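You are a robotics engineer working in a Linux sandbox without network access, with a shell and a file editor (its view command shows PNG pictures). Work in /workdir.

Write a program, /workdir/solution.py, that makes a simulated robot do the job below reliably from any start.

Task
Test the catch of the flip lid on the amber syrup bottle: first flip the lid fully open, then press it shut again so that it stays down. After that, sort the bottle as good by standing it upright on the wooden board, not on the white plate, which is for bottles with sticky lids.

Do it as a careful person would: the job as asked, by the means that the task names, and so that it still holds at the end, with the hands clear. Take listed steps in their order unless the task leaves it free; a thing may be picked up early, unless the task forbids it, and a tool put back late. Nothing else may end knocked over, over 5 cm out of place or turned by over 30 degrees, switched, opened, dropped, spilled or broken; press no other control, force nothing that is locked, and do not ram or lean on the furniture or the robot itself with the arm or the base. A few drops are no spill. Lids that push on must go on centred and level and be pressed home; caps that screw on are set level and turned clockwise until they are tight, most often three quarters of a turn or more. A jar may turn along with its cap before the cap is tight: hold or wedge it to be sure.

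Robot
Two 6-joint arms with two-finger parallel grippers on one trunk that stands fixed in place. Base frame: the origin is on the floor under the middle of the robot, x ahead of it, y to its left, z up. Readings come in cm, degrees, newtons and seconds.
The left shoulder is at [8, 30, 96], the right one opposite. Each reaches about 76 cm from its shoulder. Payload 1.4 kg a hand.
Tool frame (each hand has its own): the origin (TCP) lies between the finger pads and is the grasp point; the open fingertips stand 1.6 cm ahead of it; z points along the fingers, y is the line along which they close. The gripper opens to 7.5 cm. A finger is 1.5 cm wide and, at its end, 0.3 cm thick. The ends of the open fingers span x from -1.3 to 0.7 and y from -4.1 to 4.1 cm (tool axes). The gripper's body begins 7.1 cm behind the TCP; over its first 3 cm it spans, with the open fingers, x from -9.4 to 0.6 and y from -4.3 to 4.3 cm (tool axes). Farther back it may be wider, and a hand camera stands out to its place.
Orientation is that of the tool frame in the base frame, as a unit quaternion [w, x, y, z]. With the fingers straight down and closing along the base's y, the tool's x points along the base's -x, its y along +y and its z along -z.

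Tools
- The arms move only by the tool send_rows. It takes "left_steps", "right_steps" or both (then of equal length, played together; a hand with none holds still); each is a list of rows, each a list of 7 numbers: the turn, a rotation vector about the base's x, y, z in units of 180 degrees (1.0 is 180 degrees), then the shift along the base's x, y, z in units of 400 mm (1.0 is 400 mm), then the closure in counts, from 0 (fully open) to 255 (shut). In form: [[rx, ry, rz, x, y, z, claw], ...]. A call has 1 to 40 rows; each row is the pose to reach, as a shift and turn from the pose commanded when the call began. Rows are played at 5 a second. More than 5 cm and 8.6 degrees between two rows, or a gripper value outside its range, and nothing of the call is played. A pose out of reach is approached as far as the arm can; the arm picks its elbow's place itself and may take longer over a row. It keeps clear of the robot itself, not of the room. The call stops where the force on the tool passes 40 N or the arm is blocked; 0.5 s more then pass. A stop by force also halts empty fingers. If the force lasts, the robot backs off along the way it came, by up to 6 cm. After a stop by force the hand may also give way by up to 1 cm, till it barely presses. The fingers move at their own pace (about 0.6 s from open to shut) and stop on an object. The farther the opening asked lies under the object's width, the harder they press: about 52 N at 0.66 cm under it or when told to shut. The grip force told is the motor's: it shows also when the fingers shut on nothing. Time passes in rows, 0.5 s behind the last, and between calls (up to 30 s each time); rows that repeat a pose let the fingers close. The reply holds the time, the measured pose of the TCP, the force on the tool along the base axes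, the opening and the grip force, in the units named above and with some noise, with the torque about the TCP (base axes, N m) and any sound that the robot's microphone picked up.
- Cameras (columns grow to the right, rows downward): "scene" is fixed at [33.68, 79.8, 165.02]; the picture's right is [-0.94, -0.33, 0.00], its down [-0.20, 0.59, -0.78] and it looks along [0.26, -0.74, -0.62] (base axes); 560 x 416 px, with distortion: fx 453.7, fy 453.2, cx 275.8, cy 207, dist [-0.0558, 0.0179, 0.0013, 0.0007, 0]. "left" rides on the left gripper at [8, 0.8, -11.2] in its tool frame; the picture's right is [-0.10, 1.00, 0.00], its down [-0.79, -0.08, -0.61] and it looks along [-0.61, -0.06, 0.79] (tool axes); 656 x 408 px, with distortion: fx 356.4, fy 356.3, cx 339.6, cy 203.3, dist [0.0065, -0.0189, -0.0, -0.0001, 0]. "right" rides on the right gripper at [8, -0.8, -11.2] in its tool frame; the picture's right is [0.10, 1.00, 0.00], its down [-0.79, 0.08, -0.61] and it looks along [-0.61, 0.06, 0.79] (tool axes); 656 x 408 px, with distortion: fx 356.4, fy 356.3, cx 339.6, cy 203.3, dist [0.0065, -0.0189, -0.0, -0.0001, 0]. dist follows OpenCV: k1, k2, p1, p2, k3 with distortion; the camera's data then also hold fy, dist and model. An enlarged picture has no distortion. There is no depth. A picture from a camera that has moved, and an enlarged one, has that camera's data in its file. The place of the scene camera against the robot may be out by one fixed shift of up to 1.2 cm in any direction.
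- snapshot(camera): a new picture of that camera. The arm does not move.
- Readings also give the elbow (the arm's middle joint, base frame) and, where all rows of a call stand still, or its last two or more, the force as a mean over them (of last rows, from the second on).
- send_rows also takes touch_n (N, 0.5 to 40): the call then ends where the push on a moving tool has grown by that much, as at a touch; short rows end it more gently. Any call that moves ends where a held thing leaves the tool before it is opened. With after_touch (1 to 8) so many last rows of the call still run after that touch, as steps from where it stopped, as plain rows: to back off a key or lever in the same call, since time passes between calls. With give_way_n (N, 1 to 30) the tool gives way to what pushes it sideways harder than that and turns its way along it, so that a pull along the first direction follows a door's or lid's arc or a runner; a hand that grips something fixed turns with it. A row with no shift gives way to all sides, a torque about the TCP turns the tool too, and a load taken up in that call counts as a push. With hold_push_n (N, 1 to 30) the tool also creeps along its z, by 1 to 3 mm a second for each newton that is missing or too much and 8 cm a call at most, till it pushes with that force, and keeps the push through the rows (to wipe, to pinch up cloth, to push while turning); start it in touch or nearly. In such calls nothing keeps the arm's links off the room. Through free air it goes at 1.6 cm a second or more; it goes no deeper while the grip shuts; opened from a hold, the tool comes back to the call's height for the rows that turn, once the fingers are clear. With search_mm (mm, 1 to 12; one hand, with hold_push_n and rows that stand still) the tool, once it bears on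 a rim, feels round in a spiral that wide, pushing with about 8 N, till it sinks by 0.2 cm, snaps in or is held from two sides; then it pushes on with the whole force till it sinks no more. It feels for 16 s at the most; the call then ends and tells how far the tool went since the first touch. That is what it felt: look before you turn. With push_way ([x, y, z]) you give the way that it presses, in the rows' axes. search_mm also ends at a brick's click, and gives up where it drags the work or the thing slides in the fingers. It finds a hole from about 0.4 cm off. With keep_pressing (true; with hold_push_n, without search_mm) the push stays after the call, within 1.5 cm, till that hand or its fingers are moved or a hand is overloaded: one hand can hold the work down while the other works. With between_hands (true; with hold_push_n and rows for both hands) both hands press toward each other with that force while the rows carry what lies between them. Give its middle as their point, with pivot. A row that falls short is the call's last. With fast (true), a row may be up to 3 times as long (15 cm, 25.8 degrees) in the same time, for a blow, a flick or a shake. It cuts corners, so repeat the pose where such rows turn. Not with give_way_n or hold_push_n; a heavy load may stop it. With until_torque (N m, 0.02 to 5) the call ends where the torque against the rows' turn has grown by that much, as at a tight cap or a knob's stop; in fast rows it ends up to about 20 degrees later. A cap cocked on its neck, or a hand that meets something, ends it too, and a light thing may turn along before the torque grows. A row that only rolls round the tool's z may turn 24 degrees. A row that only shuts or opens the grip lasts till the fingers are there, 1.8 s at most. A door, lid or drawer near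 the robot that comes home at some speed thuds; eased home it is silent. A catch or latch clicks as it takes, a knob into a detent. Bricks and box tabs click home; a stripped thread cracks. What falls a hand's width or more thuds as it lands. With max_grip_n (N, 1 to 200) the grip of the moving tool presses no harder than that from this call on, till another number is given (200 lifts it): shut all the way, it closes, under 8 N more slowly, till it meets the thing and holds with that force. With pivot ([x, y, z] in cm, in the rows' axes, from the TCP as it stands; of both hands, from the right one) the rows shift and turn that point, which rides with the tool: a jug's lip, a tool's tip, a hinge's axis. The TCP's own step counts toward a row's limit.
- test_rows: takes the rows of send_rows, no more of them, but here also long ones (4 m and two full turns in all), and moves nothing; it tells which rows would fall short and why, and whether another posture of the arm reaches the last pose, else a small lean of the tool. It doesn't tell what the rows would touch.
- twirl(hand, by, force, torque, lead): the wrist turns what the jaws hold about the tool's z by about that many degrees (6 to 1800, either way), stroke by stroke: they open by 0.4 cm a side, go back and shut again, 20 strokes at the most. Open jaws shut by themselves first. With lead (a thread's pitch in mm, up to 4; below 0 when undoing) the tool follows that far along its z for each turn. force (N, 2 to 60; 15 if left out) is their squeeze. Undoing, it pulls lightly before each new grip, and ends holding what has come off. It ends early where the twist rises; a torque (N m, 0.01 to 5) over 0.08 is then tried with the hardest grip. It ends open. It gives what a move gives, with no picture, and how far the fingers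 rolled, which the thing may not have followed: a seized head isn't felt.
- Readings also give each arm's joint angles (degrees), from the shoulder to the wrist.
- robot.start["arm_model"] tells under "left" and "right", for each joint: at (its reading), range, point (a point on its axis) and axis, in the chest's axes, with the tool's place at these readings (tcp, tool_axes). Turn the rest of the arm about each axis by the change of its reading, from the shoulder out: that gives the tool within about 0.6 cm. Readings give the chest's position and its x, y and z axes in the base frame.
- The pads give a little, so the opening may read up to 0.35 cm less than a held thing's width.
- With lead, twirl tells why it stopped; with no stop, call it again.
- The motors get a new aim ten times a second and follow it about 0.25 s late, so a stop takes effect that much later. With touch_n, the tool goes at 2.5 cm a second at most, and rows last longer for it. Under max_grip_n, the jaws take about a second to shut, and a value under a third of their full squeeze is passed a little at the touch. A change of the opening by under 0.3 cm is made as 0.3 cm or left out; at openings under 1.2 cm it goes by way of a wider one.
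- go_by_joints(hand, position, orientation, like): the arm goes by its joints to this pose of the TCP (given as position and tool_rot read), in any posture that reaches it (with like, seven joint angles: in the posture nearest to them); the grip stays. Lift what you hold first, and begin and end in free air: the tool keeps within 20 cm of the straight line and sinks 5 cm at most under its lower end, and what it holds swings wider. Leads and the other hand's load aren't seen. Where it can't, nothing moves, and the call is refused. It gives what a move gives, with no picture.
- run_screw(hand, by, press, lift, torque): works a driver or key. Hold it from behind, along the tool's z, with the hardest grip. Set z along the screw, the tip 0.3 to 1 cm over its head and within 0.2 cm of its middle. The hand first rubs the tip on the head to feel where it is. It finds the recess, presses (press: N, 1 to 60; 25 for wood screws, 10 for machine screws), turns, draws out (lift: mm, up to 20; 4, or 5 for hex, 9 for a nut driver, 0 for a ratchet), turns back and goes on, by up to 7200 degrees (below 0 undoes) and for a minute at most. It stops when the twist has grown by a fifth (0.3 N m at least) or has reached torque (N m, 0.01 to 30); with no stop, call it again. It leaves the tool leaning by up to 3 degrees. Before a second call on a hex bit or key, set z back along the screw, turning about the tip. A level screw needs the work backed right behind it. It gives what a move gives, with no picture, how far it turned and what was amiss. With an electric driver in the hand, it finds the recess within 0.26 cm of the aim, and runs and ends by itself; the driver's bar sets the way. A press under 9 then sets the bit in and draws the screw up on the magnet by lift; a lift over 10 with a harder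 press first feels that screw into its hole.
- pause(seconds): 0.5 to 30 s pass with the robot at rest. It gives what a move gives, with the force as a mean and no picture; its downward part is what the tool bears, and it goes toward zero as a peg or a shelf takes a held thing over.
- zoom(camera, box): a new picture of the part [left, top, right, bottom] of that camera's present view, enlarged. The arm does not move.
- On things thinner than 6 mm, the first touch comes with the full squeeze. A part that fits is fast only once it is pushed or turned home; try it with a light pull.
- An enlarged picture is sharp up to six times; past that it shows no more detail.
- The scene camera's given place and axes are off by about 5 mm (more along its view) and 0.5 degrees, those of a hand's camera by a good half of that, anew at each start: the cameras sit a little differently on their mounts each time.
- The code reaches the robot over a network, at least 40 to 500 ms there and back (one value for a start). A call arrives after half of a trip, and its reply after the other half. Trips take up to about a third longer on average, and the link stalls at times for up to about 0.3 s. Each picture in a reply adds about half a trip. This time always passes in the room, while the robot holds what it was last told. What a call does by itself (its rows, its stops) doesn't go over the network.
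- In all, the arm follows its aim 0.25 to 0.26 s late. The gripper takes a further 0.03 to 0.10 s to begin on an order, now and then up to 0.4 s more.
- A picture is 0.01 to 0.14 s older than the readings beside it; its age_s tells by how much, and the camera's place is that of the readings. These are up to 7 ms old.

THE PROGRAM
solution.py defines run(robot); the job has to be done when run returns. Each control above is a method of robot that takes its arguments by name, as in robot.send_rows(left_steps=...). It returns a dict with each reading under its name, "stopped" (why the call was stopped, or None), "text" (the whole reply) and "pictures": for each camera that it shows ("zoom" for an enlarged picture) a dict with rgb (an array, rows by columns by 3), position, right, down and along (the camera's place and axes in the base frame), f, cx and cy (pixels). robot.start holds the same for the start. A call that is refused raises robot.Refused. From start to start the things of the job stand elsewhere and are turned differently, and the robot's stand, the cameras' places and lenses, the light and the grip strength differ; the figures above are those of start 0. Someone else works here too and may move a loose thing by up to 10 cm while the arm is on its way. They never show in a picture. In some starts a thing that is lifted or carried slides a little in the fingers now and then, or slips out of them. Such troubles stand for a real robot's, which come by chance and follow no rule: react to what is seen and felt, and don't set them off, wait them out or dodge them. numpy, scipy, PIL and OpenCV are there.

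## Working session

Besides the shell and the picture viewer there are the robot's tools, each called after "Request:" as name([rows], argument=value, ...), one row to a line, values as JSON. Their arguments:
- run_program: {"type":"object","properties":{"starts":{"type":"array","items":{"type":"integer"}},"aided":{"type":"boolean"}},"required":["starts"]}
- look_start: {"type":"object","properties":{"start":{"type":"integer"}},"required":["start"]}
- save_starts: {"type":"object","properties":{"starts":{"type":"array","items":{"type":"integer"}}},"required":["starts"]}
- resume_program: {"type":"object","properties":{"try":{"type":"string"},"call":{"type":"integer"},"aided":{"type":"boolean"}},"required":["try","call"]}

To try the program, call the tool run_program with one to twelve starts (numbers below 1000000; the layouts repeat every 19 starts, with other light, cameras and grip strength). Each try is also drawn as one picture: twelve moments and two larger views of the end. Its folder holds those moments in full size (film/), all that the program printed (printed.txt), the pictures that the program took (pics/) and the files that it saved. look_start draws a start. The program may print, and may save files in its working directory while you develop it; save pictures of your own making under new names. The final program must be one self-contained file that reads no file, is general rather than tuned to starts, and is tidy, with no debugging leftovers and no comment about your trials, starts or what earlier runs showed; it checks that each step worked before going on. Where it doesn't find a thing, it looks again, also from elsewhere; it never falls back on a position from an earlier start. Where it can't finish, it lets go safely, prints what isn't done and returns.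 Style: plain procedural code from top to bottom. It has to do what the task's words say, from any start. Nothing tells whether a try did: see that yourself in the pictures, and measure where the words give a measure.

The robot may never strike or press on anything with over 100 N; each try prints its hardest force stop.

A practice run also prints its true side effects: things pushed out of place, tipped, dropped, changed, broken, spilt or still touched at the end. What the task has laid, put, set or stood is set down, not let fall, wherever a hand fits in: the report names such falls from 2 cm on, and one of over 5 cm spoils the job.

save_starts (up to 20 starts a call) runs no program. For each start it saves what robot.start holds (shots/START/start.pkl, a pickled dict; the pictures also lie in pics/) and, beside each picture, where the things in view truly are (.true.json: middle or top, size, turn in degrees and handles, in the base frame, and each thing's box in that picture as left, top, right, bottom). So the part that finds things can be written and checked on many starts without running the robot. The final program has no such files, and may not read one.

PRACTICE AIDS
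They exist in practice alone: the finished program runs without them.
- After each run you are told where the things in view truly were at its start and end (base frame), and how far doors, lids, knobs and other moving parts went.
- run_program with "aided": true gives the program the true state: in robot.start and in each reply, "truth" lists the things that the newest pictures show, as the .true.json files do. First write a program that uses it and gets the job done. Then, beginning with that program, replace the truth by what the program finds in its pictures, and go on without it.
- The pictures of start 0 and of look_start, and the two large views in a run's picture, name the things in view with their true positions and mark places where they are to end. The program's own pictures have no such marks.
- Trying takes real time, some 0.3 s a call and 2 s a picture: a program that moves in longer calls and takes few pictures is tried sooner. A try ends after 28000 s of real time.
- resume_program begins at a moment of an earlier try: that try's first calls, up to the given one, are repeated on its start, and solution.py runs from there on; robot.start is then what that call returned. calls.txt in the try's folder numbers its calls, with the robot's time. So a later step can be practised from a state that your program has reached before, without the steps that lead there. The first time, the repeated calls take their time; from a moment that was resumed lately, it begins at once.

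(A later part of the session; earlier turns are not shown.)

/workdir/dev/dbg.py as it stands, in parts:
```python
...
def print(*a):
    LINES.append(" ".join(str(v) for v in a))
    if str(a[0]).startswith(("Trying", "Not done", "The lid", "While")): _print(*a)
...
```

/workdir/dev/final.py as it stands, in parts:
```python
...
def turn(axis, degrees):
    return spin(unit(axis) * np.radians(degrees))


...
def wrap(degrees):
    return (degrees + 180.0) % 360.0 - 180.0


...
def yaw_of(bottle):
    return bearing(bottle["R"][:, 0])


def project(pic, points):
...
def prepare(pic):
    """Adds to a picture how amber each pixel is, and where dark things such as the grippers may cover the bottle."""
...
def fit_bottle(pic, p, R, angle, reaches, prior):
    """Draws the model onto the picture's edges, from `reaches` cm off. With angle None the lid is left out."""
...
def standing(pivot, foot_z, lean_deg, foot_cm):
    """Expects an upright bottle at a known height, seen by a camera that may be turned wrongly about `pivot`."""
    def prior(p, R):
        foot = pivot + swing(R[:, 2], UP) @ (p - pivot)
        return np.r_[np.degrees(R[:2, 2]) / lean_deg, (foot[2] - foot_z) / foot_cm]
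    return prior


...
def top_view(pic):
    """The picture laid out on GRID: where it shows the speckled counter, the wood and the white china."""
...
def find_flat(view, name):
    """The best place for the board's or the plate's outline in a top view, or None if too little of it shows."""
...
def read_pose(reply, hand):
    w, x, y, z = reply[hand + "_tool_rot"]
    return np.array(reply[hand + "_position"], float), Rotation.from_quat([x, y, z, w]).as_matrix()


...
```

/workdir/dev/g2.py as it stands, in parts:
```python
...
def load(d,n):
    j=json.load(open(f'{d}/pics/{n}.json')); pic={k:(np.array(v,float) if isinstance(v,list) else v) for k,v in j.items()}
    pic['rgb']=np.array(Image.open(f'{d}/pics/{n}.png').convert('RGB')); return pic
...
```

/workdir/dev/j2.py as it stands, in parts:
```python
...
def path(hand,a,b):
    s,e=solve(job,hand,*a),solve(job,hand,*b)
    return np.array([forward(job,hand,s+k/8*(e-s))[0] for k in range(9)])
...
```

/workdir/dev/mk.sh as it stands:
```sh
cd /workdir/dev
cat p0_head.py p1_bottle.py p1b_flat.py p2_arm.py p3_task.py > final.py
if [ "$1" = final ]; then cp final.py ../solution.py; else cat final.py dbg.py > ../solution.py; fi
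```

View /workdir/w/m.png

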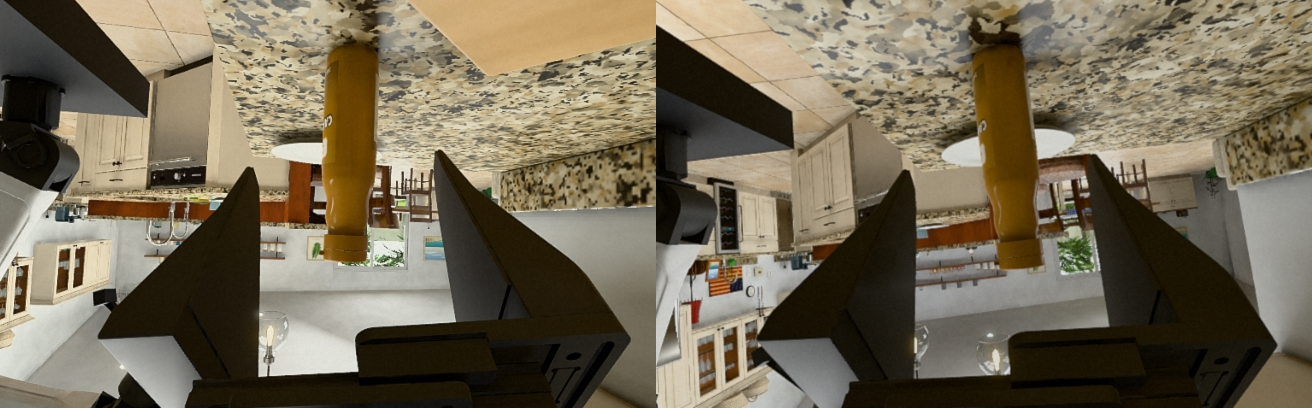

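```bash
cd /workdir/dev; cat > g4.py <<'E'
import sys, glob, pickle, numpy as np
from multiprocessing import Pool
import cv2; cv2.setNumThreads(1)
import final as N
def one(f):
    out=[]; lines=open(f.replace('log.pkl','dbg.txt')).read().split('\n'); import re
    yaws={}; last=None
    for l in lines:
        m=re.search(r'b \(\[[^\]]*\], (-?[\d.]+),',l)
        if m: last=float(m.group(1))
        m=re.search(r'picture (\d+) ',l)
        if m: yaws[int(m.group(1))]=last
    for i,e in enumerate(pickle.load(open(f,'rb'))):
        if e['who']!='look' or yaws.get(i) is None or not e['fit']: continue
        hand=e['camera']; tcp=N.read_pose(e['reply'],hand)[0]; pic=N.prepare(e['pic'])
        prior=N.standing(tcp,e['guess'][0][2],4.0,1.0)
        def fitted(g,yaw,reach): return N.fit_bottle(pic,g['p'],g['R']@N.turn(N.UP,yaw),e['lid'],(reach,1.1,0.5,0.2),prior)
        g={'p':e['guess'][0],'R':e['guess'][1]}
        fs=[x for x in (fitted(g,0,4),fitted(g,180,4)) if x]
        b=max(fs,key=lambda x:x['score']); fs+=[x for x in (fitted(b,0,0.8),fitted(b,180,0.8)) if x]
        right=[x for x in fs if abs(N.wrap(N.yaw_of(x)-yaws[i]))<90]; wrong=[x for x in fs if abs(N.wrap(N.yaw_of(x)-yaws[i]))>=90]
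        if right and wrong:
            r,w=(max(v,key=lambda x:x['score']) for v in (right,wrong))
            out.append((round(r['score']-w['score'],3),round(r['edges']-w['edges'],2),round(r['score'],2),f.split('/')[3],i,hand,int(N.wrap(N.yaw_of(r)-yaws[i]))))
    return out
if __name__=='__main__':
    fs=sorted(f for r in ('016','020','021','024') for f in glob.glob(f'/workdir/runs/{r}_start*/log.pkl'))
    res=sorted(sum(Pool(2).map(one,fs,1),[]))
    print(len(res),np.percentile([r[0] for r in res],[5,10,25,50,75]))
    for r in res[:25]: print(*[float(v) if isinstance(v,np.floating) else v for v in r])
E
time OMP_NUM_THREADS=1 timeout 560 python3 g4.py
```

```text
213 [0.0478 0.0554 0.069  0.084  0.109 ]
0.012000000104308128 -0.01 0.8399999737739563 016_start49 21 left -7
0.01600000075995922 -0.0 0.8299999833106995 016_start49 13 left -6
0.03500000014901161 0.1 0.8299999833106995 020_start69 16 left 1
0.03799999877810478 0.08 0.8500000238418579 016_start24 14 left 0
0.03799999877810478 0.17 0.8500000238418579 024_start131313 28 left 2
0.03999999910593033 0.12 0.8399999737739563 020_start69 25 left 1
0.04100000113248825 0.11 0.8500000238418579 021_start79 14 left 1
0.04100000113248825 0.12 0.8600000143051147 020_start69 54 left 0
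0.041999999433755875 0.12 0.8100000023841858 021_start86 14 left -2
0.04399999976158142 0.08 0.8399999737739563 020_start69 7 left 1
0.04600000008940697 0.07 0.8700000047683716 020_start65 5 left 0
0.04899999871850014 0.11 0.8500000238418579 016_start7 25 left 0
0.04899999871850014 0.13 0.8700000047683716 020_start71 27 left -2
0.04899999871850014 0.2 0.8600000143051147 016_start49 36 left 0
0.05000000074505806 0.08 0.800000011920929 021_start78 2 left 2
0.05000000074505806 0.22 0.8500000238418579 024_start131313 17 left 1
0.052000001072883606 0.13 0.8500000238418579 021_start83 60 left 1
0.052000001072883606 0.15 0.8500000238418579 020_start71 17 left -1
0.05299999937415123 0.12 0.8399999737739563 016_start24 5 left 0
0.05400000140070915 0.08 0.8399999737739563 016_start36 17 left -2
0.05400000140070915 0.13 0.8399999737739563 020_start67 5 left -3
0.054999999701976776 0.06 0.8299999833106995 021_start81 7 left 0
0.05700000002980232 0.07 0.8500000238418579 020_start74 2 left -1
0.05700000002980232 0.1 0.8700000047683716 016_start36 2 left 1
0.05700000002980232 0.11 0.8100000023841858 020_start71 7 right 2
real	0m34.935s
user	1m6.310s
sys	0m1.051s
```

```bash
cd /workdir/dev; bash mk.sh final; diff final_023.py ../solution.py; cp ../solution.py final_025.py
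```

```text
670a671,674
> def better(fit, other):
>     return other if not fit or (other and other["score"] > fit["score"] + 0.01) else fit
> 
> 
675,678c679,683
<     fit, other_way = (fit_bottle(pic, bottle["p"], bottle["R"] @ turn(UP, yaw), job["lid"], (4, 1.1, 0.5, 0.2), prior)
<                       for yaw in (0, 180))
<     if fit and other_way and other_way["score"] > fit["score"] + 0.01:
<         fit = other_way
---
> 
>     def fitted(guess, yaw, reach):
>         return fit_bottle(pic, guess["p"], guess["R"] @ turn(UP, yaw), job["lid"], (reach, 1.1, 0.5, 0.2), prior)
> 
>     fit = better(fitted(bottle, 0, 4), fitted(bottle, 180, 4))
681c686,688
<     if not sound(fit) or np.degrees(np.arccos(fit["R"][2, 2])) > 10:
---
>     if fit:
>         fit = better(better(fit, fitted(fit, 0, 0.8)), fitted(fit, 180, 0.8))
>     if not sound(fit) or np.degrees(np.arccos(fit["R"][2, 2])) > 13:
```

Request:
run_program(starts=[200,201,202,203,204,205,206,207,208,209,210,211], aided=false)

```text
start 200: the program ran to its end; ended at 234 s after 127 calls; force stops 0; side effects: none; picture: runs/025_start200/film.png
truly, at the start (base frame, cm): cane syrup bottle flip lid middle [45.5, -2.6, 106.1], turned to -0.0 degrees (shut 0.0, open 150.0); cane syrup bottle middle [45.5, -2.6, 97.3], turned -20.0 degrees; cutting board middle [53.9, 22.4, 90.1], turned -58.0 degrees; side plate middle [60.0, -20.7, 90.0], turned 0.0 degrees; dish cabinet drawer middle [54.2, 2.5, 76.2], slid to 0.0 (shut 0.0, open 39.0)
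truly, at the end (base frame, cm): cane syrup bottle flip lid middle [53.9, 24.0, 108.3], turned to -0.0 degrees (shut 0.0, open 150.0); cane syrup bottle middle [53.9, 24.1, 99.5], turned -2.0 degrees; cutting board middle [53.9, 22.4, 90.1], turned -58.0 degrees; side plate middle [60.0, -20.7, 90.0], turned 0.0 degrees
truly, parts that move: cane syrup bottle flip lid turns from 0 (shut) to 150 (open) degrees: -0 at the start, -0 to 150 on the way, -0 at the end; dish cabinet drawer slides from 0 (shut) to 390 (open) mm: 0 at the start, 0 to 0 on the way, 0 at the end
The lid was flipped open and pressed shut, and the bottle stands on the board.

start 201: the program ran to its end; ended at 372 s after 188 calls; force stops 0; side effects: none; picture: runs/025_start201/film.png
truly, at the start (base frame, cm): cane syrup bottle flip lid middle [57.9, -20.5, 106.1], turned to -0.0 degrees (shut 0.0, open 150.0); cane syrup bottle middle [57.9, -20.5, 97.3], turned -49.0 degrees; cutting board middle [58.6, 7.6, 90.1], turned -85.0 degrees; side plate middle [55.3, -39.0, 90.0], turned 0.0 degrees; dish cabinet drawer middle [54.2, -2.5, 76.2], slid to 0.0 (shut 0.0, open 39.0)
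truly, at the end (base frame, cm): cane syrup bottle flip lid middle [59.2, 6.8, 108.3], turned to -0.0 degrees (shut 0.0, open 150.0); cane syrup bottle middle [59.2, 6.8, 99.5], turned -22.0 degrees; cutting board middle [58.6, 7.6, 90.1], turned -85.0 degrees; side plate middle [55.3, -39.0, 90.0], turned 0.0 degrees
truly, parts that move: cane syrup bottle flip lid turns from 0 (shut) to 150 (open) degrees: -0 at the start, -0 to 150 on the way, -0 at the end; dish cabinet drawer slides from 0 (shut) to 390 (open) mm: 0 at the start, 0 to 0 on the way, 0 at the end
Trying again: stopped in row 4 (right hand): the held thing left the tool; the commanded pose is now the measured one
Trying again: stopped in row 11 (right hand): the held thing left the tool; the commanded pose is now the measured one
Trying again: the bottle has slid in the fingers
The lid was flipped open and pressed shut, and the bottle stands on the board.

start 202: the program ran to its end; ended at 209 s after 125 calls; force stops 0; side effects: none; picture: runs/025_start202/film.png
truly, at the start (base frame, cm): cane syrup bottle flip lid middle [62.3, -13.5, 106.1], turned to -0.0 degrees (shut 0.0, open 150.0); cane syrup bottle middle [62.3, -13.5, 97.3], turned -31.0 degrees; cutting board middle [56.6, 24.5, 90.1], turned 107.0 degrees; side plate middle [55.0, -34.0, 90.0], turned 0.0 degrees; dish cabinet drawer middle [54.2, 2.5, 76.2], slid to 0.0 (shut 0.0, open 39.0)
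truly, at the end (base frame, cm): cane syrup bottle flip lid middle [55.1, 25.4, 108.3], turned to -0.0 degrees (shut 0.0, open 150.0); cane syrup bottle middle [55.1, 25.4, 99.5], turned -6.0 degrees; cutting board middle [56.6, 24.5, 90.1], turned 107.0 degrees; side plate middle [55.0, -34.0, 90.0], turned 0.0 degrees
truly, parts that move: cane syrup bottle flip lid turns from 0 (shut) to 150 (open) degrees: -0 at the start, -0 to 150 on the way, -0 at the end; dish cabinet drawer slides from 0 (shut) to 390 (open) mm: 0 at the start, 0 to 0 on the way, 0 at the end
The lid was flipped open and pressed shut, and the bottle stands on the board.

start 203: the program ran to its end; ended at 246 s after 153 calls; force stops 0; side effects: none; picture: runs/025_start203/film.png
truly, at the start (base frame, cm): cane syrup bottle flip lid middle [59.2, -3.2, 106.1], turned to -0.0 degrees (shut 0.0, open 150.0); cane syrup bottle middle [59.2, -3.2, 97.3], turned 50.0 degrees; cutting board middle [55.7, 24.4, 90.1], turned -68.0 degrees; side plate middle [60.0, -29.2, 90.0], turned 0.0 degrees; dish cabinet drawer middle [54.2, -2.5, 76.2], slid to 0.0 (shut 0.0, open 39.0)
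truly, at the end (base frame, cm): cane syrup bottle flip lid middle [55.3, 24.9, 108.3], turned to -0.0 degrees (shut 0.0, open 150.0); cane syrup bottle middle [55.3, 24.9, 99.5], turned -9.0 degrees; cutting board middle [55.7, 24.4, 90.1], turned -68.0 degrees; side plate middle [60.0, -29.2, 90.0], turned 0.0 degrees
truly, parts that move: cane syrup bottle flip lid turns from 0 (shut) to 150 (open) degrees: -0 at the start, -0 to 150 on the way, -0 at the end; dish cabinet drawer slides from 0 (shut) to 390 (open) mm: 0 at the start, 0 to 0 on the way, 0 at the end
The lid was flipped open and pressed shut, and the bottle stands on the board.

start 204: the program ran to its end; ended at 377 s after 186 calls; force stops 0; side effects: none; picture: runs/025_start204/film.png
truly, at the start (base frame, cm): cane syrup bottle flip lid middle [45.4, -20.5, 106.1], turned to -0.0 degrees (shut 0.0, open 150.0); cane syrup bottle middle [45.4, -20.5, 97.3], turned 79.0 degrees; cutting board middle [57.5, 16.5, 90.1], turned -128.0 degrees; side plate middle [48.3, -39.0, 90.0], turned 0.0 degrees; dish cabinet drawer middle [54.2, -2.5, 76.2], slid to 0.0 (shut 0.0, open 39.0)
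truly, at the end (base frame, cm): cane syrup bottle flip lid middle [58.8, 16.7, 108.3], turned to -0.0 degrees (shut 0.0, open 150.0); cane syrup bottle middle [58.8, 16.8, 99.5], turned -14.0 degrees; cutting board middle [57.5, 16.5, 90.1], turned -128.0 degrees; side plate middle [48.3, -39.0, 90.0], turned 0.0 degrees
truly, parts that move: cane syrup bottle flip lid turns from 0 (shut) to 150 (open) degrees: -0 at the start, -0 to 150 on the way, -0 at the end; dish cabinet drawer slides from 0 (shut) to 390 (open) mm: 0 at the start, 0 to 0 on the way, 0 at the end
Trying again: the bottle stands elsewhere now
The lid was flipped open and pressed shut, and the bottle stands on the board.

start 205: the program ran to its end; ended at 322 s after 179 calls; force stops 0; side effects: none; picture: runs/025_start205/film.png
truly, at the start (base frame, cm): cane syrup bottle flip lid middle [51.9, -8.2, 106.1], turned to -0.0 degrees (shut 0.0, open 150.0); cane syrup bottle middle [51.9, -8.2, 97.3], turned 84.0 degrees; cutting board middle [50.4, 16.1, 90.1], turned 120.0 degrees; side plate middle [48.2, -34.0, 90.0], turned 0.0 degrees; dish cabinet drawer middle [49.2, 2.5, 76.2], slid to 0.0 (shut 0.0, open 39.0)
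truly, at the end (base frame, cm): cane syrup bottle flip lid middle [52.1, 15.2, 108.3], turned to -0.0 degrees (shut 0.0, open 150.0); cane syrup bottle middle [52.1, 15.2, 99.5], turned -17.0 degrees; cutting board middle [50.4, 16.1, 90.1], turned 120.0 degrees; side plate middle [48.2, -34.0, 90.0], turned 0.0 degrees
truly, parts that move: cane syrup bottle flip lid turns from 0 (shut) to 150 (open) degrees: -0 at the start, -0 to 150 on the way, -0 at the end; dish cabinet drawer slides from 0 (shut) to 390 (open) mm: 0 at the start, 0 to 0 on the way, 0 at the end
Trying again: the bottle has slid in the fingers
The lid was flipped open and pressed shut, and the bottle stands on the board.

start 206: the program ran to its end; ended at 221 s after 141 calls; force stops 0; side effects: none; picture: runs/025_start206/film.png
truly, at the start (base frame, cm): cane syrup bottle flip lid middle [54.9, 6.2, 106.1], turned to -0.0 degrees (shut 0.0, open 150.0); cane syrup bottle middle [54.9, 6.2, 97.3], turned -5.0 degrees; cutting board middle [65.3, 29.6, 90.1], turned -72.0 degrees; dish cabinet drawer middle [49.2, 7.5, 76.2], slid to 0.0 (shut 0.0, open 39.0); side plate middle [55.0, -20.9, 90.0], turned 0.0 degrees
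truly, at the end (base frame, cm): cane syrup bottle flip lid middle [63.8, 31.8, 108.3], turned to -0.0 degrees (shut 0.0, open 150.0); cane syrup bottle middle [63.8, 31.8, 99.5], turned 5.0 degrees; cutting board middle [65.3, 29.6, 90.1], turned -72.0 degrees; side plate middle [55.0, -20.9, 90.0], turned 0.0 degrees
truly, parts that move: cane syrup bottle flip lid turns from 0 (shut) to 150 (open) degrees: -0 at the start, -0 to 150 on the way, -0 at the end; dish cabinet drawer slides from 0 (shut) to 390 (open) mm: 0 at the start, 0 to 0 on the way, 0 at the end
The lid was flipped open and pressed shut, and the bottle stands on the board.

start 207: the program ran to its end; ended at 358 s after 194 calls; force stops 0; side effects: none; picture: runs/025_start207/film.png
truly, at the start (base frame, cm): cane syrup bottle flip lid middle [51.5, -16.3, 106.1], turned to -0.0 degrees (shut 0.0, open 150.0); cane syrup bottle middle [51.5, -16.3, 97.3], turned 125.0 degrees; cutting board middle [61.1, 12.3, 90.1], turned 15.0 degrees; side plate middle [60.0, -34.2, 90.0], turned 0.0 degrees; dish cabinet drawer middle [54.2, -2.5, 76.2], slid to 0.0 (shut 0.0, open 39.0)
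truly, at the end (base frame, cm): cane syrup bottle flip lid middle [60.2, 12.5, 108.3], turned to -0.0 degrees (shut 0.0, open 150.0); cane syrup bottle middle [60.2, 12.6, 99.5], turned -16.0 degrees; cutting board middle [61.1, 12.3, 90.1], turned 15.0 degrees; side plate middle [60.0, -34.2, 90.0], turned 0.0 degrees
truly, parts that move: cane syrup bottle flip lid turns from 0 (shut) to 150 (open) degrees: -0 at the start, -0 to 150 on the way, -0 at the end; dish cabinet drawer slides from 0 (shut) to 390 (open) mm: 0 at the start, 0 to 0 on the way, 0 at the end
Trying again: stopped in row 11 (left hand): the held thing left the tool; the commanded pose is now the measured one
Trying again: stopped in row 5 (right hand): the held thing left the tool; the commanded pose is now the measured one
The lid was flipped open and pressed shut, and the bottle stands on the board.

start 208: the program ran to its end; ended at 245 s after 143 calls; force stops 0; side effects: none; picture: runs/025_start208/film.png
truly, at the start (base frame, cm): cane syrup bottle flip lid middle [59.7, 0.6, 106.1], turned to -0.0 degrees (shut 0.0, open 150.0); cane syrup bottle middle [59.7, 0.6, 97.3], turned -8.0 degrees; cutting board middle [71.0, 30.4, 90.1], turned 92.0 degrees; side plate middle [60.0, -23.1, 90.0], turned 0.0 degrees; dish cabinet drawer middle [54.2, 2.5, 76.2], slid to 0.0 (shut 0.0, open 39.0)
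truly, at the end (base frame, cm): cane syrup bottle flip lid middle [70.3, 31.1, 108.3], turned to -0.0 degrees (shut 0.0, open 150.0); cane syrup bottle middle [70.3, 31.1, 99.5], turned 0.0 degrees; cutting board middle [71.0, 30.4, 90.1], turned 92.0 degrees; side plate middle [60.0, -23.1, 90.0], turned 0.0 degrees
truly, parts that move: cane syrup bottle flip lid turns from 0 (shut) to 150 (open) degrees: -0 at the start, -0 to 150 on the way, -0 at the end; dish cabinet drawer slides from 0 (shut) to 390 (open) mm: 0 at the start, 0 to 0 on the way, 0 at the end
The lid was flipped open and pressed shut, and the bottle stands on the board.

start 209: the program ran to its end; ended at 259 s after 158 calls; force stops 0; side effects: none; picture: runs/025_start209/film.png
truly, at the start (base frame, cm): cane syrup bottle flip lid middle [61.3, -3.2, 106.1], turned to -0.0 degrees (shut 0.0, open 150.0); cane syrup bottle middle [61.3, -3.2, 97.3], turned 38.0 degrees; cutting board middle [59.1, 26.1, 90.1], turned -116.0 degrees; dish cabinet drawer middle [54.2, 7.5, 76.2], slid to 0.0 (shut 0.0, open 39.0); side plate middle [70.0, -29.0, 90.0], turned 0.0 degrees
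truly, at the end (base frame, cm): cane syrup bottle flip lid middle [58.8, 27.1, 108.3], turned to -0.0 degrees (shut 0.0, open 150.0); cane syrup bottle middle [58.8, 27.1, 99.5], turned -3.0 degrees; cutting board middle [59.1, 26.1, 90.1], turned -116.0 degrees
truly, parts that move: cane syrup bottle flip lid turns from 0 (shut) to 150 (open) degrees: -0 at the start, -0 to 150 on the way, -0 at the end; dish cabinet drawer slides from 0 (shut) to 390 (open) mm: 0 at the start, 0 to 0 on the way, 0 at the end
The lid was flipped open and pressed shut, and the bottle stands on the board.

start 210: the program ran to its end; ended at 354 s after 205 calls; force stops 0; side effects: none; picture: runs/025_start210/film.png
truly, at the start (base frame, cm): cane syrup bottle flip lid middle [50.7, -11.8, 106.1], turned to -0.0 degrees (shut 0.0, open 150.0); cane syrup bottle middle [50.7, -11.8, 97.3], turned 96.0 degrees; cutting board middle [63.1, 16.4, 90.1], turned -159.0 degrees; side plate middle [57.1, -34.0, 90.0], turned 0.0 degrees; dish cabinet drawer middle [59.2, 2.5, 76.2], slid to 0.0 (shut 0.0, open 39.0)
truly, at the end (base frame, cm): cane syrup bottle flip lid middle [63.8, 17.0, 108.3], turned to -0.0 degrees (shut 0.0, open 150.0); cane syrup bottle middle [63.8, 17.1, 99.5], turned -19.0 degrees; cutting board middle [63.1, 16.4, 90.1], turned -159.0 degrees; side plate middle [57.1, -34.0, 90.0], turned 0.0 degrees
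truly, parts that move: cane syrup bottle flip lid turns from 0 (shut) to 150 (open) degrees: -0 at the start, -0 to 150 on the way, -0 at the end; dish cabinet drawer slides from 0 (shut) to 390 (open) mm: 0 at the start, 0 to 0 on the way, 0 at the end
Trying again: the bottle has slid in the fingers
The lid was flipped open and pressed shut, and the bottle stands on the board.

start 211: the program ran to its end; ended at 239 s after 129 calls; force stops 0; side effects: none; picture: runs/025_start211/film.png
truly, at the start (base frame, cm): cane syrup bottle flip lid middle [48.8, -16.1, 106.1], turned to -0.0 degrees (shut 0.0, open 150.0); cane syrup bottle middle [48.8, -16.1, 97.3], turned -90.0 degrees; cutting board middle [55.1, 18.7, 90.1], turned 132.0 degrees; side plate middle [50.4, -39.0, 90.0], turned 0.0 degrees; dish cabinet drawer middle [54.2, -2.5, 76.2], slid to 0.0 (shut 0.0, open 39.0)
truly, at the end (base frame, cm): cane syrup bottle flip lid middle [54.4, 17.1, 108.3], turned to -0.0 degrees (shut 0.0, open 150.0); cane syrup bottle middle [54.4, 17.1, 99.5], turned -15.0 degrees; cutting board middle [55.1, 18.7, 90.1], turned 132.0 degrees; side plate middle [50.4, -39.0, 90.0], turned 0.0 degrees
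truly, parts that move: cane syrup bottle flip lid turns from 0 (shut) to 150 (open) degrees: -0 at the start, -0 to 150 on the way, -0 at the end; dish cabinet drawer slides from 0 (shut) to 390 (open) mm: 0 at the start, 0 to 0 on the way, 0 at the end
The lid was flipped open and pressed shut, and the bottle stands on the board.
```

```bash
cd /workdir; md5sum solution.py dev/final_025.py runs/025_start200/solution.py; grep -c "pickle\|truth\|dbg" solution.py; ls runs | tail -14
```

```text
03c5cb91e933d46c7171f8961597a3a0  solution.py
03c5cb91e933d46c7171f8961597a3a0  dev/final_025.py
03c5cb91e933d46c7171f8961597a3a0  runs/025_start200/solution.py
0
024_start12345
024_start131313
025_start200
025_start201
025_start202
025_start203
025_start204
025_start205
025_start206
025_start207
025_start208
025_start209
025_start210
025_start211
```

Request:
run_program(starts=[212,213,214,215,216,217,218,219,220,221,222,223], aided=false)

```text
start 212: the program ran to its end; ended at 220 s after 131 calls; force stops 0; side effects: none; picture: runs/026_start212/film.png
truly, at the start (base frame, cm): cane syrup bottle flip lid middle [48.8, -8.9, 106.1], turned to -0.0 degrees (shut 0.0, open 150.0); cane syrup bottle middle [48.8, -8.9, 97.3], turned -102.0 degrees; cutting board middle [68.7, 16.9, 90.1], turned 167.0 degrees; dish cabinet drawer middle [49.2, 2.5, 76.2], slid to 0.0 (shut 0.0, open 39.0); side plate middle [63.1, -34.0, 90.0], turned 0.0 degrees
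truly, at the end (base frame, cm): cane syrup bottle flip lid middle [68.5, 17.4, 108.3], turned to -0.0 degrees (shut 0.0, open 150.0); cane syrup bottle middle [68.5, 17.4, 99.5], turned -13.0 degrees; cutting board middle [68.7, 16.9, 90.1], turned 167.0 degrees; side plate middle [63.1, -34.0, 90.0], turned 0.0 degrees
truly, parts that move: cane syrup bottle flip lid turns from 0 (shut) to 150 (open) degrees: -0 at the start, -0 to 150 on the way, -0 at the end; dish cabinet drawer slides from 0 (shut) to 390 (open) mm: 0 at the start, 0 to 0 on the way, 0 at the end
The lid was flipped open and pressed shut, and the bottle stands on the board.

start 213: the program ran to its end; ended at 298 s after 141 calls; force stops 0; side effects: none; picture: runs/026_start213/film.png
truly, at the start (base frame, cm): cane syrup bottle flip lid middle [43.7, -14.4, 106.1], turned to -0.0 degrees (shut 0.0, open 150.0); cane syrup bottle middle [43.7, -14.4, 97.3], turned -177.0 degrees; cutting board middle [52.9, 22.0, 90.1], turned 93.0 degrees; side plate middle [48.1, -29.0, 90.0], turned 0.0 degrees; dish cabinet drawer middle [49.2, 7.5, 76.2], slid to 0.0 (shut 0.0, open 39.0)
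truly, at the end (base frame, cm): cane syrup bottle flip lid middle [51.2, 22.2, 108.3], turned to -0.0 degrees (shut 0.0, open 150.0); cane syrup bottle middle [51.2, 22.3, 99.5], turned -17.0 degrees; cutting board middle [52.9, 22.0, 90.1], turned 93.0 degrees; side plate middle [48.1, -29.0, 90.0], turned 0.0 degrees
truly, parts that move: cane syrup bottle flip lid turns from 0 (shut) to 150 (open) degrees: -0 at the start, -0 to 150 on the way, -0 at the end; dish cabinet drawer slides from 0 (shut) to 390 (open) mm: 0 at the start, 0 to 0 on the way, 0 at the end
The lid was flipped open and pressed shut, and the bottle stands on the board.

start 214: the program ran to its end; ended at 340 s after 188 calls; force stops 0; side effects: none; picture: runs/026_start214/film.png
truly, at the start (base frame, cm): cane syrup bottle flip lid middle [50.0, 1.3, 106.1], turned to -0.0 degrees (shut 0.0, open 150.0); cane syrup bottle middle [50.0, 1.3, 97.3], turned -99.0 degrees; cutting board middle [59.7, 24.8, 90.1], turned -79.0 degrees; side plate middle [65.0, -23.1, 90.0], turned 0.0 degrees; dish cabinet drawer middle [59.2, 2.5, 76.2], slid to 0.0 (shut 0.0, open 39.0)
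truly, at the end (base frame, cm): cane syrup bottle flip lid middle [58.8, 25.0, 108.3], turned to -0.0 degrees (shut 0.0, open 150.0); cane syrup bottle middle [58.8, 25.0, 99.5], turned -6.0 degrees; cutting board middle [59.7, 24.8, 90.1], turned -79.0 degrees; side plate middle [65.0, -23.1, 90.0], turned 0.0 degrees
truly, parts that move: cane syrup bottle flip lid turns from 0 (shut) to 150 (open) degrees: -0 at the start, -0 to 150 on the way, -0 at the end; dish cabinet drawer slides from 0 (shut) to 390 (open) mm: 0 at the start, 0 to 0 on the way, 0 at the end
Trying again: the plate lies in the way now
Trying again: stopped in row 13 (left hand): the held thing left the tool; the commanded pose is now the measured one
The lid was flipped open and pressed shut, and the bottle stands on the board.

start 215: the program ran to its end; ended at 245 s after 136 calls; force stops 0; side effects: none; picture: runs/026_start215/film.png
truly, at the start (base frame, cm): cane syrup bottle flip lid middle [46.7, -11.4, 106.1], turned to -0.0 degrees (shut 0.0, open 150.0); cane syrup bottle middle [46.7, -11.4, 97.3], turned -143.0 degrees; cutting board middle [53.1, 17.6, 90.1], turned 24.0 degrees; side plate middle [60.0, -38.5, 90.0], turned 0.0 degrees; dish cabinet drawer middle [54.2, 2.5, 76.2], slid to 0.0 (shut 0.0, open 39.0)
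truly, at the end (base frame, cm): cane syrup bottle flip lid middle [54.2, 16.9, 108.3], turned to -0.0 degrees (shut 0.0, open 150.0); cane syrup bottle middle [54.3, 17.0, 99.5], turned -18.0 degrees; cutting board middle [53.1, 17.6, 90.1], turned 24.0 degrees; side plate middle [60.0, -38.5, 90.0], turned 0.0 degrees
truly, parts that move: cane syrup bottle flip lid turns from 0 (shut) to 150 (open) degrees: -0 at the start, -0 to 150 on the way, -0 at the end; dish cabinet drawer slides from 0 (shut) to 390 (open) mm: 0 at the start, 0 to 0 on the way, 0 at the end
The lid was flipped open and pressed shut, and the bottle stands on the board.

start 216: the program ran to its end; ended at 301 s after 181 calls; force stops 0; side effects: none; picture: runs/026_start216/film.png
truly, at the start (base frame, cm): cane syrup bottle flip lid middle [66.4, -10.0, 106.1], turned to -0.0 degrees (shut 0.0, open 150.0); cane syrup bottle middle [66.4, -10.0, 97.3], turned 88.0 degrees; cutting board middle [73.1, 15.3, 90.1], turned -39.0 degrees; dish cabinet drawer middle [54.2, 7.5, 76.2], slid to 0.0 (shut 0.0, open 39.0)
truly, at the end (base frame, cm): cane syrup bottle flip lid middle [74.3, 14.3, 108.3], turned to -0.0 degrees (shut 0.0, open 150.0); cane syrup bottle middle [74.4, 14.4, 99.5], turned -15.0 degrees; cutting board middle [73.1, 15.3, 90.1], turned -39.0 degrees
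truly, parts that move: cane syrup bottle flip lid turns from 0 (shut) to 150 (open) degrees: -0 at the start, -0 to 150 on the way, -0 at the end; dish cabinet drawer slides from 0 (shut) to 390 (open) mm: 0 at the start, 0 to 0 on the way, 0 at the end
The lid was flipped open and pressed shut, and the bottle stands on the board.

start 217: the program ran to its end; ended at 273 s after 172 calls; force stops 0; side effects: none; picture: runs/026_start217/film.png
truly, at the start (base frame, cm): cane syrup bottle flip lid middle [54.0, 5.2, 106.1], turned to -0.0 degrees (shut 0.0, open 150.0); cane syrup bottle middle [54.0, 5.2, 97.3], turned -48.0 degrees; cutting board middle [68.2, 35.1, 90.1], turned -1.0 degrees; side plate middle [60.0, -23.7, 90.0], turned 0.0 degrees; dish cabinet drawer middle [54.2, 2.5, 76.2], slid to 0.0 (shut 0.0, open 39.0)
truly, at the end (base frame, cm): cane syrup bottle flip lid middle [66.5, 34.2, 108.3], turned to -0.0 degrees (shut 0.0, open 150.0); cane syrup bottle middle [66.5, 34.2, 99.5], turned 5.0 degrees; cutting board middle [68.2, 35.1, 90.1], turned -1.0 degrees; side plate middle [60.0, -23.7, 90.0], turned 0.0 degrees
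truly, parts that move: cane syrup bottle flip lid turns from 0 (shut) to 150 (open) degrees: -0 at the start, -0 to 150 on the way, -0 at the end; dish cabinet drawer slides from 0 (shut) to 390 (open) mm: 0 at the start, 0 to 0 on the way, 0 at the end
Trying again: the bottle has slid in the fingers
The lid was flipped open and pressed shut, and the bottle stands on the board.

start 218: the program ran to its end; ended at 214 s after 137 calls; force stops 0; side effects: none; picture: runs/026_start218/film.png
truly, at the start (base frame, cm): cane syrup bottle flip lid middle [66.3, -0.1, 106.1], turned to -0.0 degrees (shut 0.0, open 150.0); cane syrup bottle middle [66.3, -0.1, 97.3], turned -29.0 degrees; cutting board middle [68.0, 25.8, 90.1], turned 64.0 degrees; side plate middle [60.0, -25.1, 90.0], turned 0.0 degrees; dish cabinet drawer middle [54.2, 7.5, 76.2], slid to 0.0 (shut 0.0, open 39.0)
truly, at the end (base frame, cm): cane syrup bottle flip lid middle [69.4, 25.7, 108.3], turned to -0.0 degrees (shut 0.0, open 150.0); cane syrup bottle middle [69.4, 25.7, 99.5], turned -4.0 degrees; cutting board middle [68.0, 25.8, 90.1], turned 64.0 degrees; side plate middle [60.0, -25.1, 90.0], turned 0.0 degrees
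truly, parts that move: cane syrup bottle flip lid turns from 0 (shut) to 150 (open) degrees: -0 at the start, -0 to 150 on the way, -0 at the end; dish cabinet drawer slides from 0 (shut) to 390 (open) mm: 0 at the start, 0 to 0 on the way, 0 at the end
The lid was flipped open and pressed shut, and the bottle stands on the board.

start 219: the program ran to its end; ended at 275 s after 137 calls; force stops 0; side effects: none; picture: runs/026_start219/film.png
truly, at the start (base frame, cm): cane syrup bottle flip lid middle [45.5, -2.6, 106.1], turned to -0.0 degrees (shut 0.0, open 150.0); cane syrup bottle middle [45.5, -2.6, 97.3], turned -20.0 degrees; cutting board middle [53.9, 22.4, 90.1], turned -58.0 degrees; side plate middle [60.0, -20.7, 90.0], turned 0.0 degrees; dish cabinet drawer middle [54.2, 2.5, 76.2], slid to 0.0 (shut 0.0, open 39.0)
truly, at the end (base frame, cm): cane syrup bottle flip lid middle [53.7, 24.1, 108.3], turned to -0.0 degrees (shut 0.0, open 150.0); cane syrup bottle middle [53.7, 24.2, 99.5], turned -3.0 degrees; cutting board middle [53.9, 22.4, 90.1], turned -58.0 degrees; side plate middle [60.0, -20.7, 90.0], turned 0.0 degrees
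truly, parts that move: cane syrup bottle flip lid turns from 0 (shut) to 150 (open) degrees: -0 at the start, -0 to 150 on the way, -0 at the end; dish cabinet drawer slides from 0 (shut) to 390 (open) mm: 0 at the start, 0 to 0 on the way, 0 at the end
The lid was flipped open and pressed shut, and the bottle stands on the board.

start 220: the program ran to its end; ended at 235 s after 133 calls; force stops 0; side effects: none; picture: runs/026_start220/film.png
truly, at the start (base frame, cm): cane syrup bottle flip lid middle [57.9, -20.5, 106.1], turned to -0.0 degrees (shut 0.0, open 150.0); cane syrup bottle middle [57.9, -20.5, 97.3], turned -49.0 degrees; cutting board middle [58.6, 7.6, 90.1], turned -85.0 degrees; side plate middle [55.3, -39.0, 90.0], turned 0.0 degrees; dish cabinet drawer middle [54.2, -2.5, 76.2], slid to 0.0 (shut 0.0, open 39.0)
truly, at the end (base frame, cm): cane syrup bottle flip lid middle [58.4, 6.9, 108.3], turned to -0.0 degrees (shut 0.0, open 150.0); cane syrup bottle middle [58.4, 7.0, 99.5], turned -26.0 degrees; cutting board middle [58.6, 7.6, 90.1], turned -85.0 degrees; side plate middle [55.3, -39.0, 90.0], turned 0.0 degrees
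truly, parts that move: cane syrup bottle flip lid turns from 0 (shut) to 150 (open) degrees: -0 at the start, -0 to 150 on the way, -0 at the end; dish cabinet drawer slides from 0 (shut) to 390 (open) mm: 0 at the start, 0 to 0 on the way, 0 at the end
The lid was flipped open and pressed shut, and the bottle stands on the board.

start 221: the program ran to its end; ended at 244 s after 136 calls; force stops 0; side effects: none; picture: runs/026_start221/film.png
truly, at the start (base frame, cm): cane syrup bottle flip lid middle [62.3, -13.5, 106.1], turned to -0.0 degrees (shut 0.0, open 150.0); cane syrup bottle middle [62.3, -13.5, 97.3], turned -31.0 degrees; cutting board middle [56.6, 24.5, 90.1], turned 107.0 degrees; side plate middle [55.0, -34.0, 90.0], turned 0.0 degrees; dish cabinet drawer middle [54.2, 2.5, 76.2], slid to 0.0 (shut 0.0, open 39.0)
truly, at the end (base frame, cm): cane syrup bottle flip lid middle [56.1, 23.9, 108.3], turned to -0.0 degrees (shut 0.0, open 150.0); cane syrup bottle middle [56.1, 23.9, 99.5], turned -12.0 degrees; cutting board middle [56.6, 24.5, 90.1], turned 107.0 degrees; side plate middle [55.0, -34.0, 90.0], turned 0.0 degrees
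truly, parts that move: cane syrup bottle flip lid turns from 0 (shut) to 150 (open) degrees: -0 at the start, -0 to 150 on the way, -0 at the end; dish cabinet drawer slides from 0 (shut) to 390 (open) mm: 0 at the start, 0 to 0 on the way, 0 at the end
The lid was flipped open and pressed shut, and the bottle stands on the board.

start 222: the program ran to its end; ended at 276 s after 166 calls; force stops 0; side effects: none; picture: runs/026_start222/film.png
truly, at the start (base frame, cm): cane syrup bottle flip lid middle [59.2, -3.2, 106.1], turned to -0.0 degrees (shut 0.0, open 150.0); cane syrup bottle middle [59.2, -3.2, 97.3], turned 50.0 degrees; cutting board middle [55.7, 24.4, 90.1], turned -68.0 degrees; side plate middle [60.0, -29.2, 90.0], turned 0.0 degrees; dish cabinet drawer middle [54.2, -2.5, 76.2], slid to 0.0 (shut 0.0, open 39.0)
truly, at the end (base frame, cm): cane syrup bottle flip lid middle [56.1, 23.2, 108.3], turned to -0.0 degrees (shut 0.0, open 150.0); cane syrup bottle middle [56.1, 23.3, 99.5], turned -11.0 degrees; cutting board middle [55.7, 24.4, 90.1], turned -68.0 degrees; side plate middle [60.0, -29.2, 90.0], turned 0.0 degrees
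truly, parts that move: cane syrup bottle flip lid turns from 0 (shut) to 150 (open) degrees: -0 at the start, -0 to 150 on the way, -0 at the end; dish cabinet drawer slides from 0 (shut) to 390 (open) mm: 0 at the start, 0 to 0 on the way, 0 at the end
The lid was flipped open and pressed shut, and the bottle stands on the board.

start 223: the program ran to its end; ended at 280 s after 173 calls; force stops 0; side effects: none; picture: runs/026_start223/film.png
truly, at the start (base frame, cm): cane syrup bottle flip lid middle [45.4, -20.5, 106.1], turned to -0.0 degrees (shut 0.0, open 150.0); cane syrup bottle middle [45.4, -20.5, 97.3], turned 79.0 degrees; cutting board middle [57.5, 16.5, 90.1], turned -128.0 degrees; side plate middle [48.3, -39.0, 90.0], turned 0.0 degrees; dish cabinet drawer middle [54.2, -2.5, 76.2], slid to 0.0 (shut 0.0, open 39.0)
truly, at the end (base frame, cm): cane syrup bottle flip lid middle [58.5, 16.2, 108.3], turned to -0.0 degrees (shut 0.0, open 150.0); cane syrup bottle middle [58.6, 16.2, 99.5], turned -16.0 degrees; cutting board middle [57.5, 16.5, 90.1], turned -128.0 degrees; side plate middle [48.3, -39.0, 90.0], turned 0.0 degrees
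truly, parts that move: cane syrup bottle flip lid turns from 0 (shut) to 150 (open) degrees: -0 at the start, -0 to 150 on the way, -0 at the end; dish cabinet drawer slides from 0 (shut) to 390 (open) mm: 0 at the start, 0 to 0 on the way, 0 at the end
The lid was flipped open and pressed shut, and the bottle stands on the board.
```

```bash
cd /workdir/dev; ls /workdir/runs/026_start214/pics | grep png | tr '\n' ' '; echo; python3 - <<'E'
import json,glob,os,numpy as np
from PIL import Image, ImageDraw
import final as F
np.set_printoptions(precision=1,suppress=True)
d='/workdir/runs/026_start214/pics'
fs=sorted(glob.glob(d+'/*_scene.png'))[:6]
m=Image.new('RGB',(560*3,416*2))
for i,f in enumerate(fs):
    pic={k:(np.array(v,float) if isinstance(v,list) else v) for k,v in json.load(open(f[:-3]+'json')).items()}
    pic['rgb']=np.array(Image.open(f).convert('RGB')); v=F.top_view(pic)
    im=Image.fromarray(pic['rgb']); dr=ImageDraw.Draw(im); dr.text((4,4),os.path.basename(f),fill=(255,0,0))
    b,p=F.find_flat(v,'board'),F.find_flat(v,'plate')
    print(os.path.basename(f),'board',b and (b['xy'],b['yaw'],bool(b['sure'])),'plate',p and (p['xy'],bool(p['sure']),float(p['match'])))
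    if p:
        t=np.linspace(0,6.29,40); dr.line([tuple(q) for q in F.project(pic,np.c_[p['xy'][0]+10*np.cos(t),p['xy'][1]+10*np.sin(t),90.4+0*t])],fill=(255,0,0))
    m.paste(im,(i%3*560,i//3*416))
m.save('/workdir/w/m.png')
E
```

```text
000_left.png 000_right.png 000_scene.png 005_scene.png 006_right.png 007_left.png 011_scene.png 012_right.png 015_right.png 018_right.png 023_scene.png 034_scene.png 035_right.png 036_left.png 040_scene.png 041_right.png 044_left.png 047_left.png 052_scene.png 061_scene.png 062_right.png 063_left.png 066_right.png 069_right.png 074_scene.png 092_scene.png 093_right.png 094_left.png 097_left.png 100_left.png 108_right.png 112_right.png 115_right.png 136_right.png 149_right.png 170_right.png 180_scene.png 181_right.png 182_left.png 184_left.png 187_left.png 207_right.png 215_left.png 219_right.png 
000_scene.png board (array([60. , 23.5]), 100, True) plate (array([ 66. , -26.5]), True, 1574.2000732421875)
005_scene.png board (array([59.5, 25. ]), 104, True) plate (array([ 66. , -26.5]), True, 1548.5999755859375)
011_scene.png board None plate (array([ 66. , -26.5]), True, 1586.4000244140625)
023_scene.png board None plate (array([49.5, 10. ]), True, 927.0)
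034_scene.png board (array([59.5, 25.5]), 104, True) plate (array([ 66. , -26.5]), True, 1543.5999755859375)
040_scene.png board None plate (array([ 66. , -26.5]), True, 1601.2000732421875)
```

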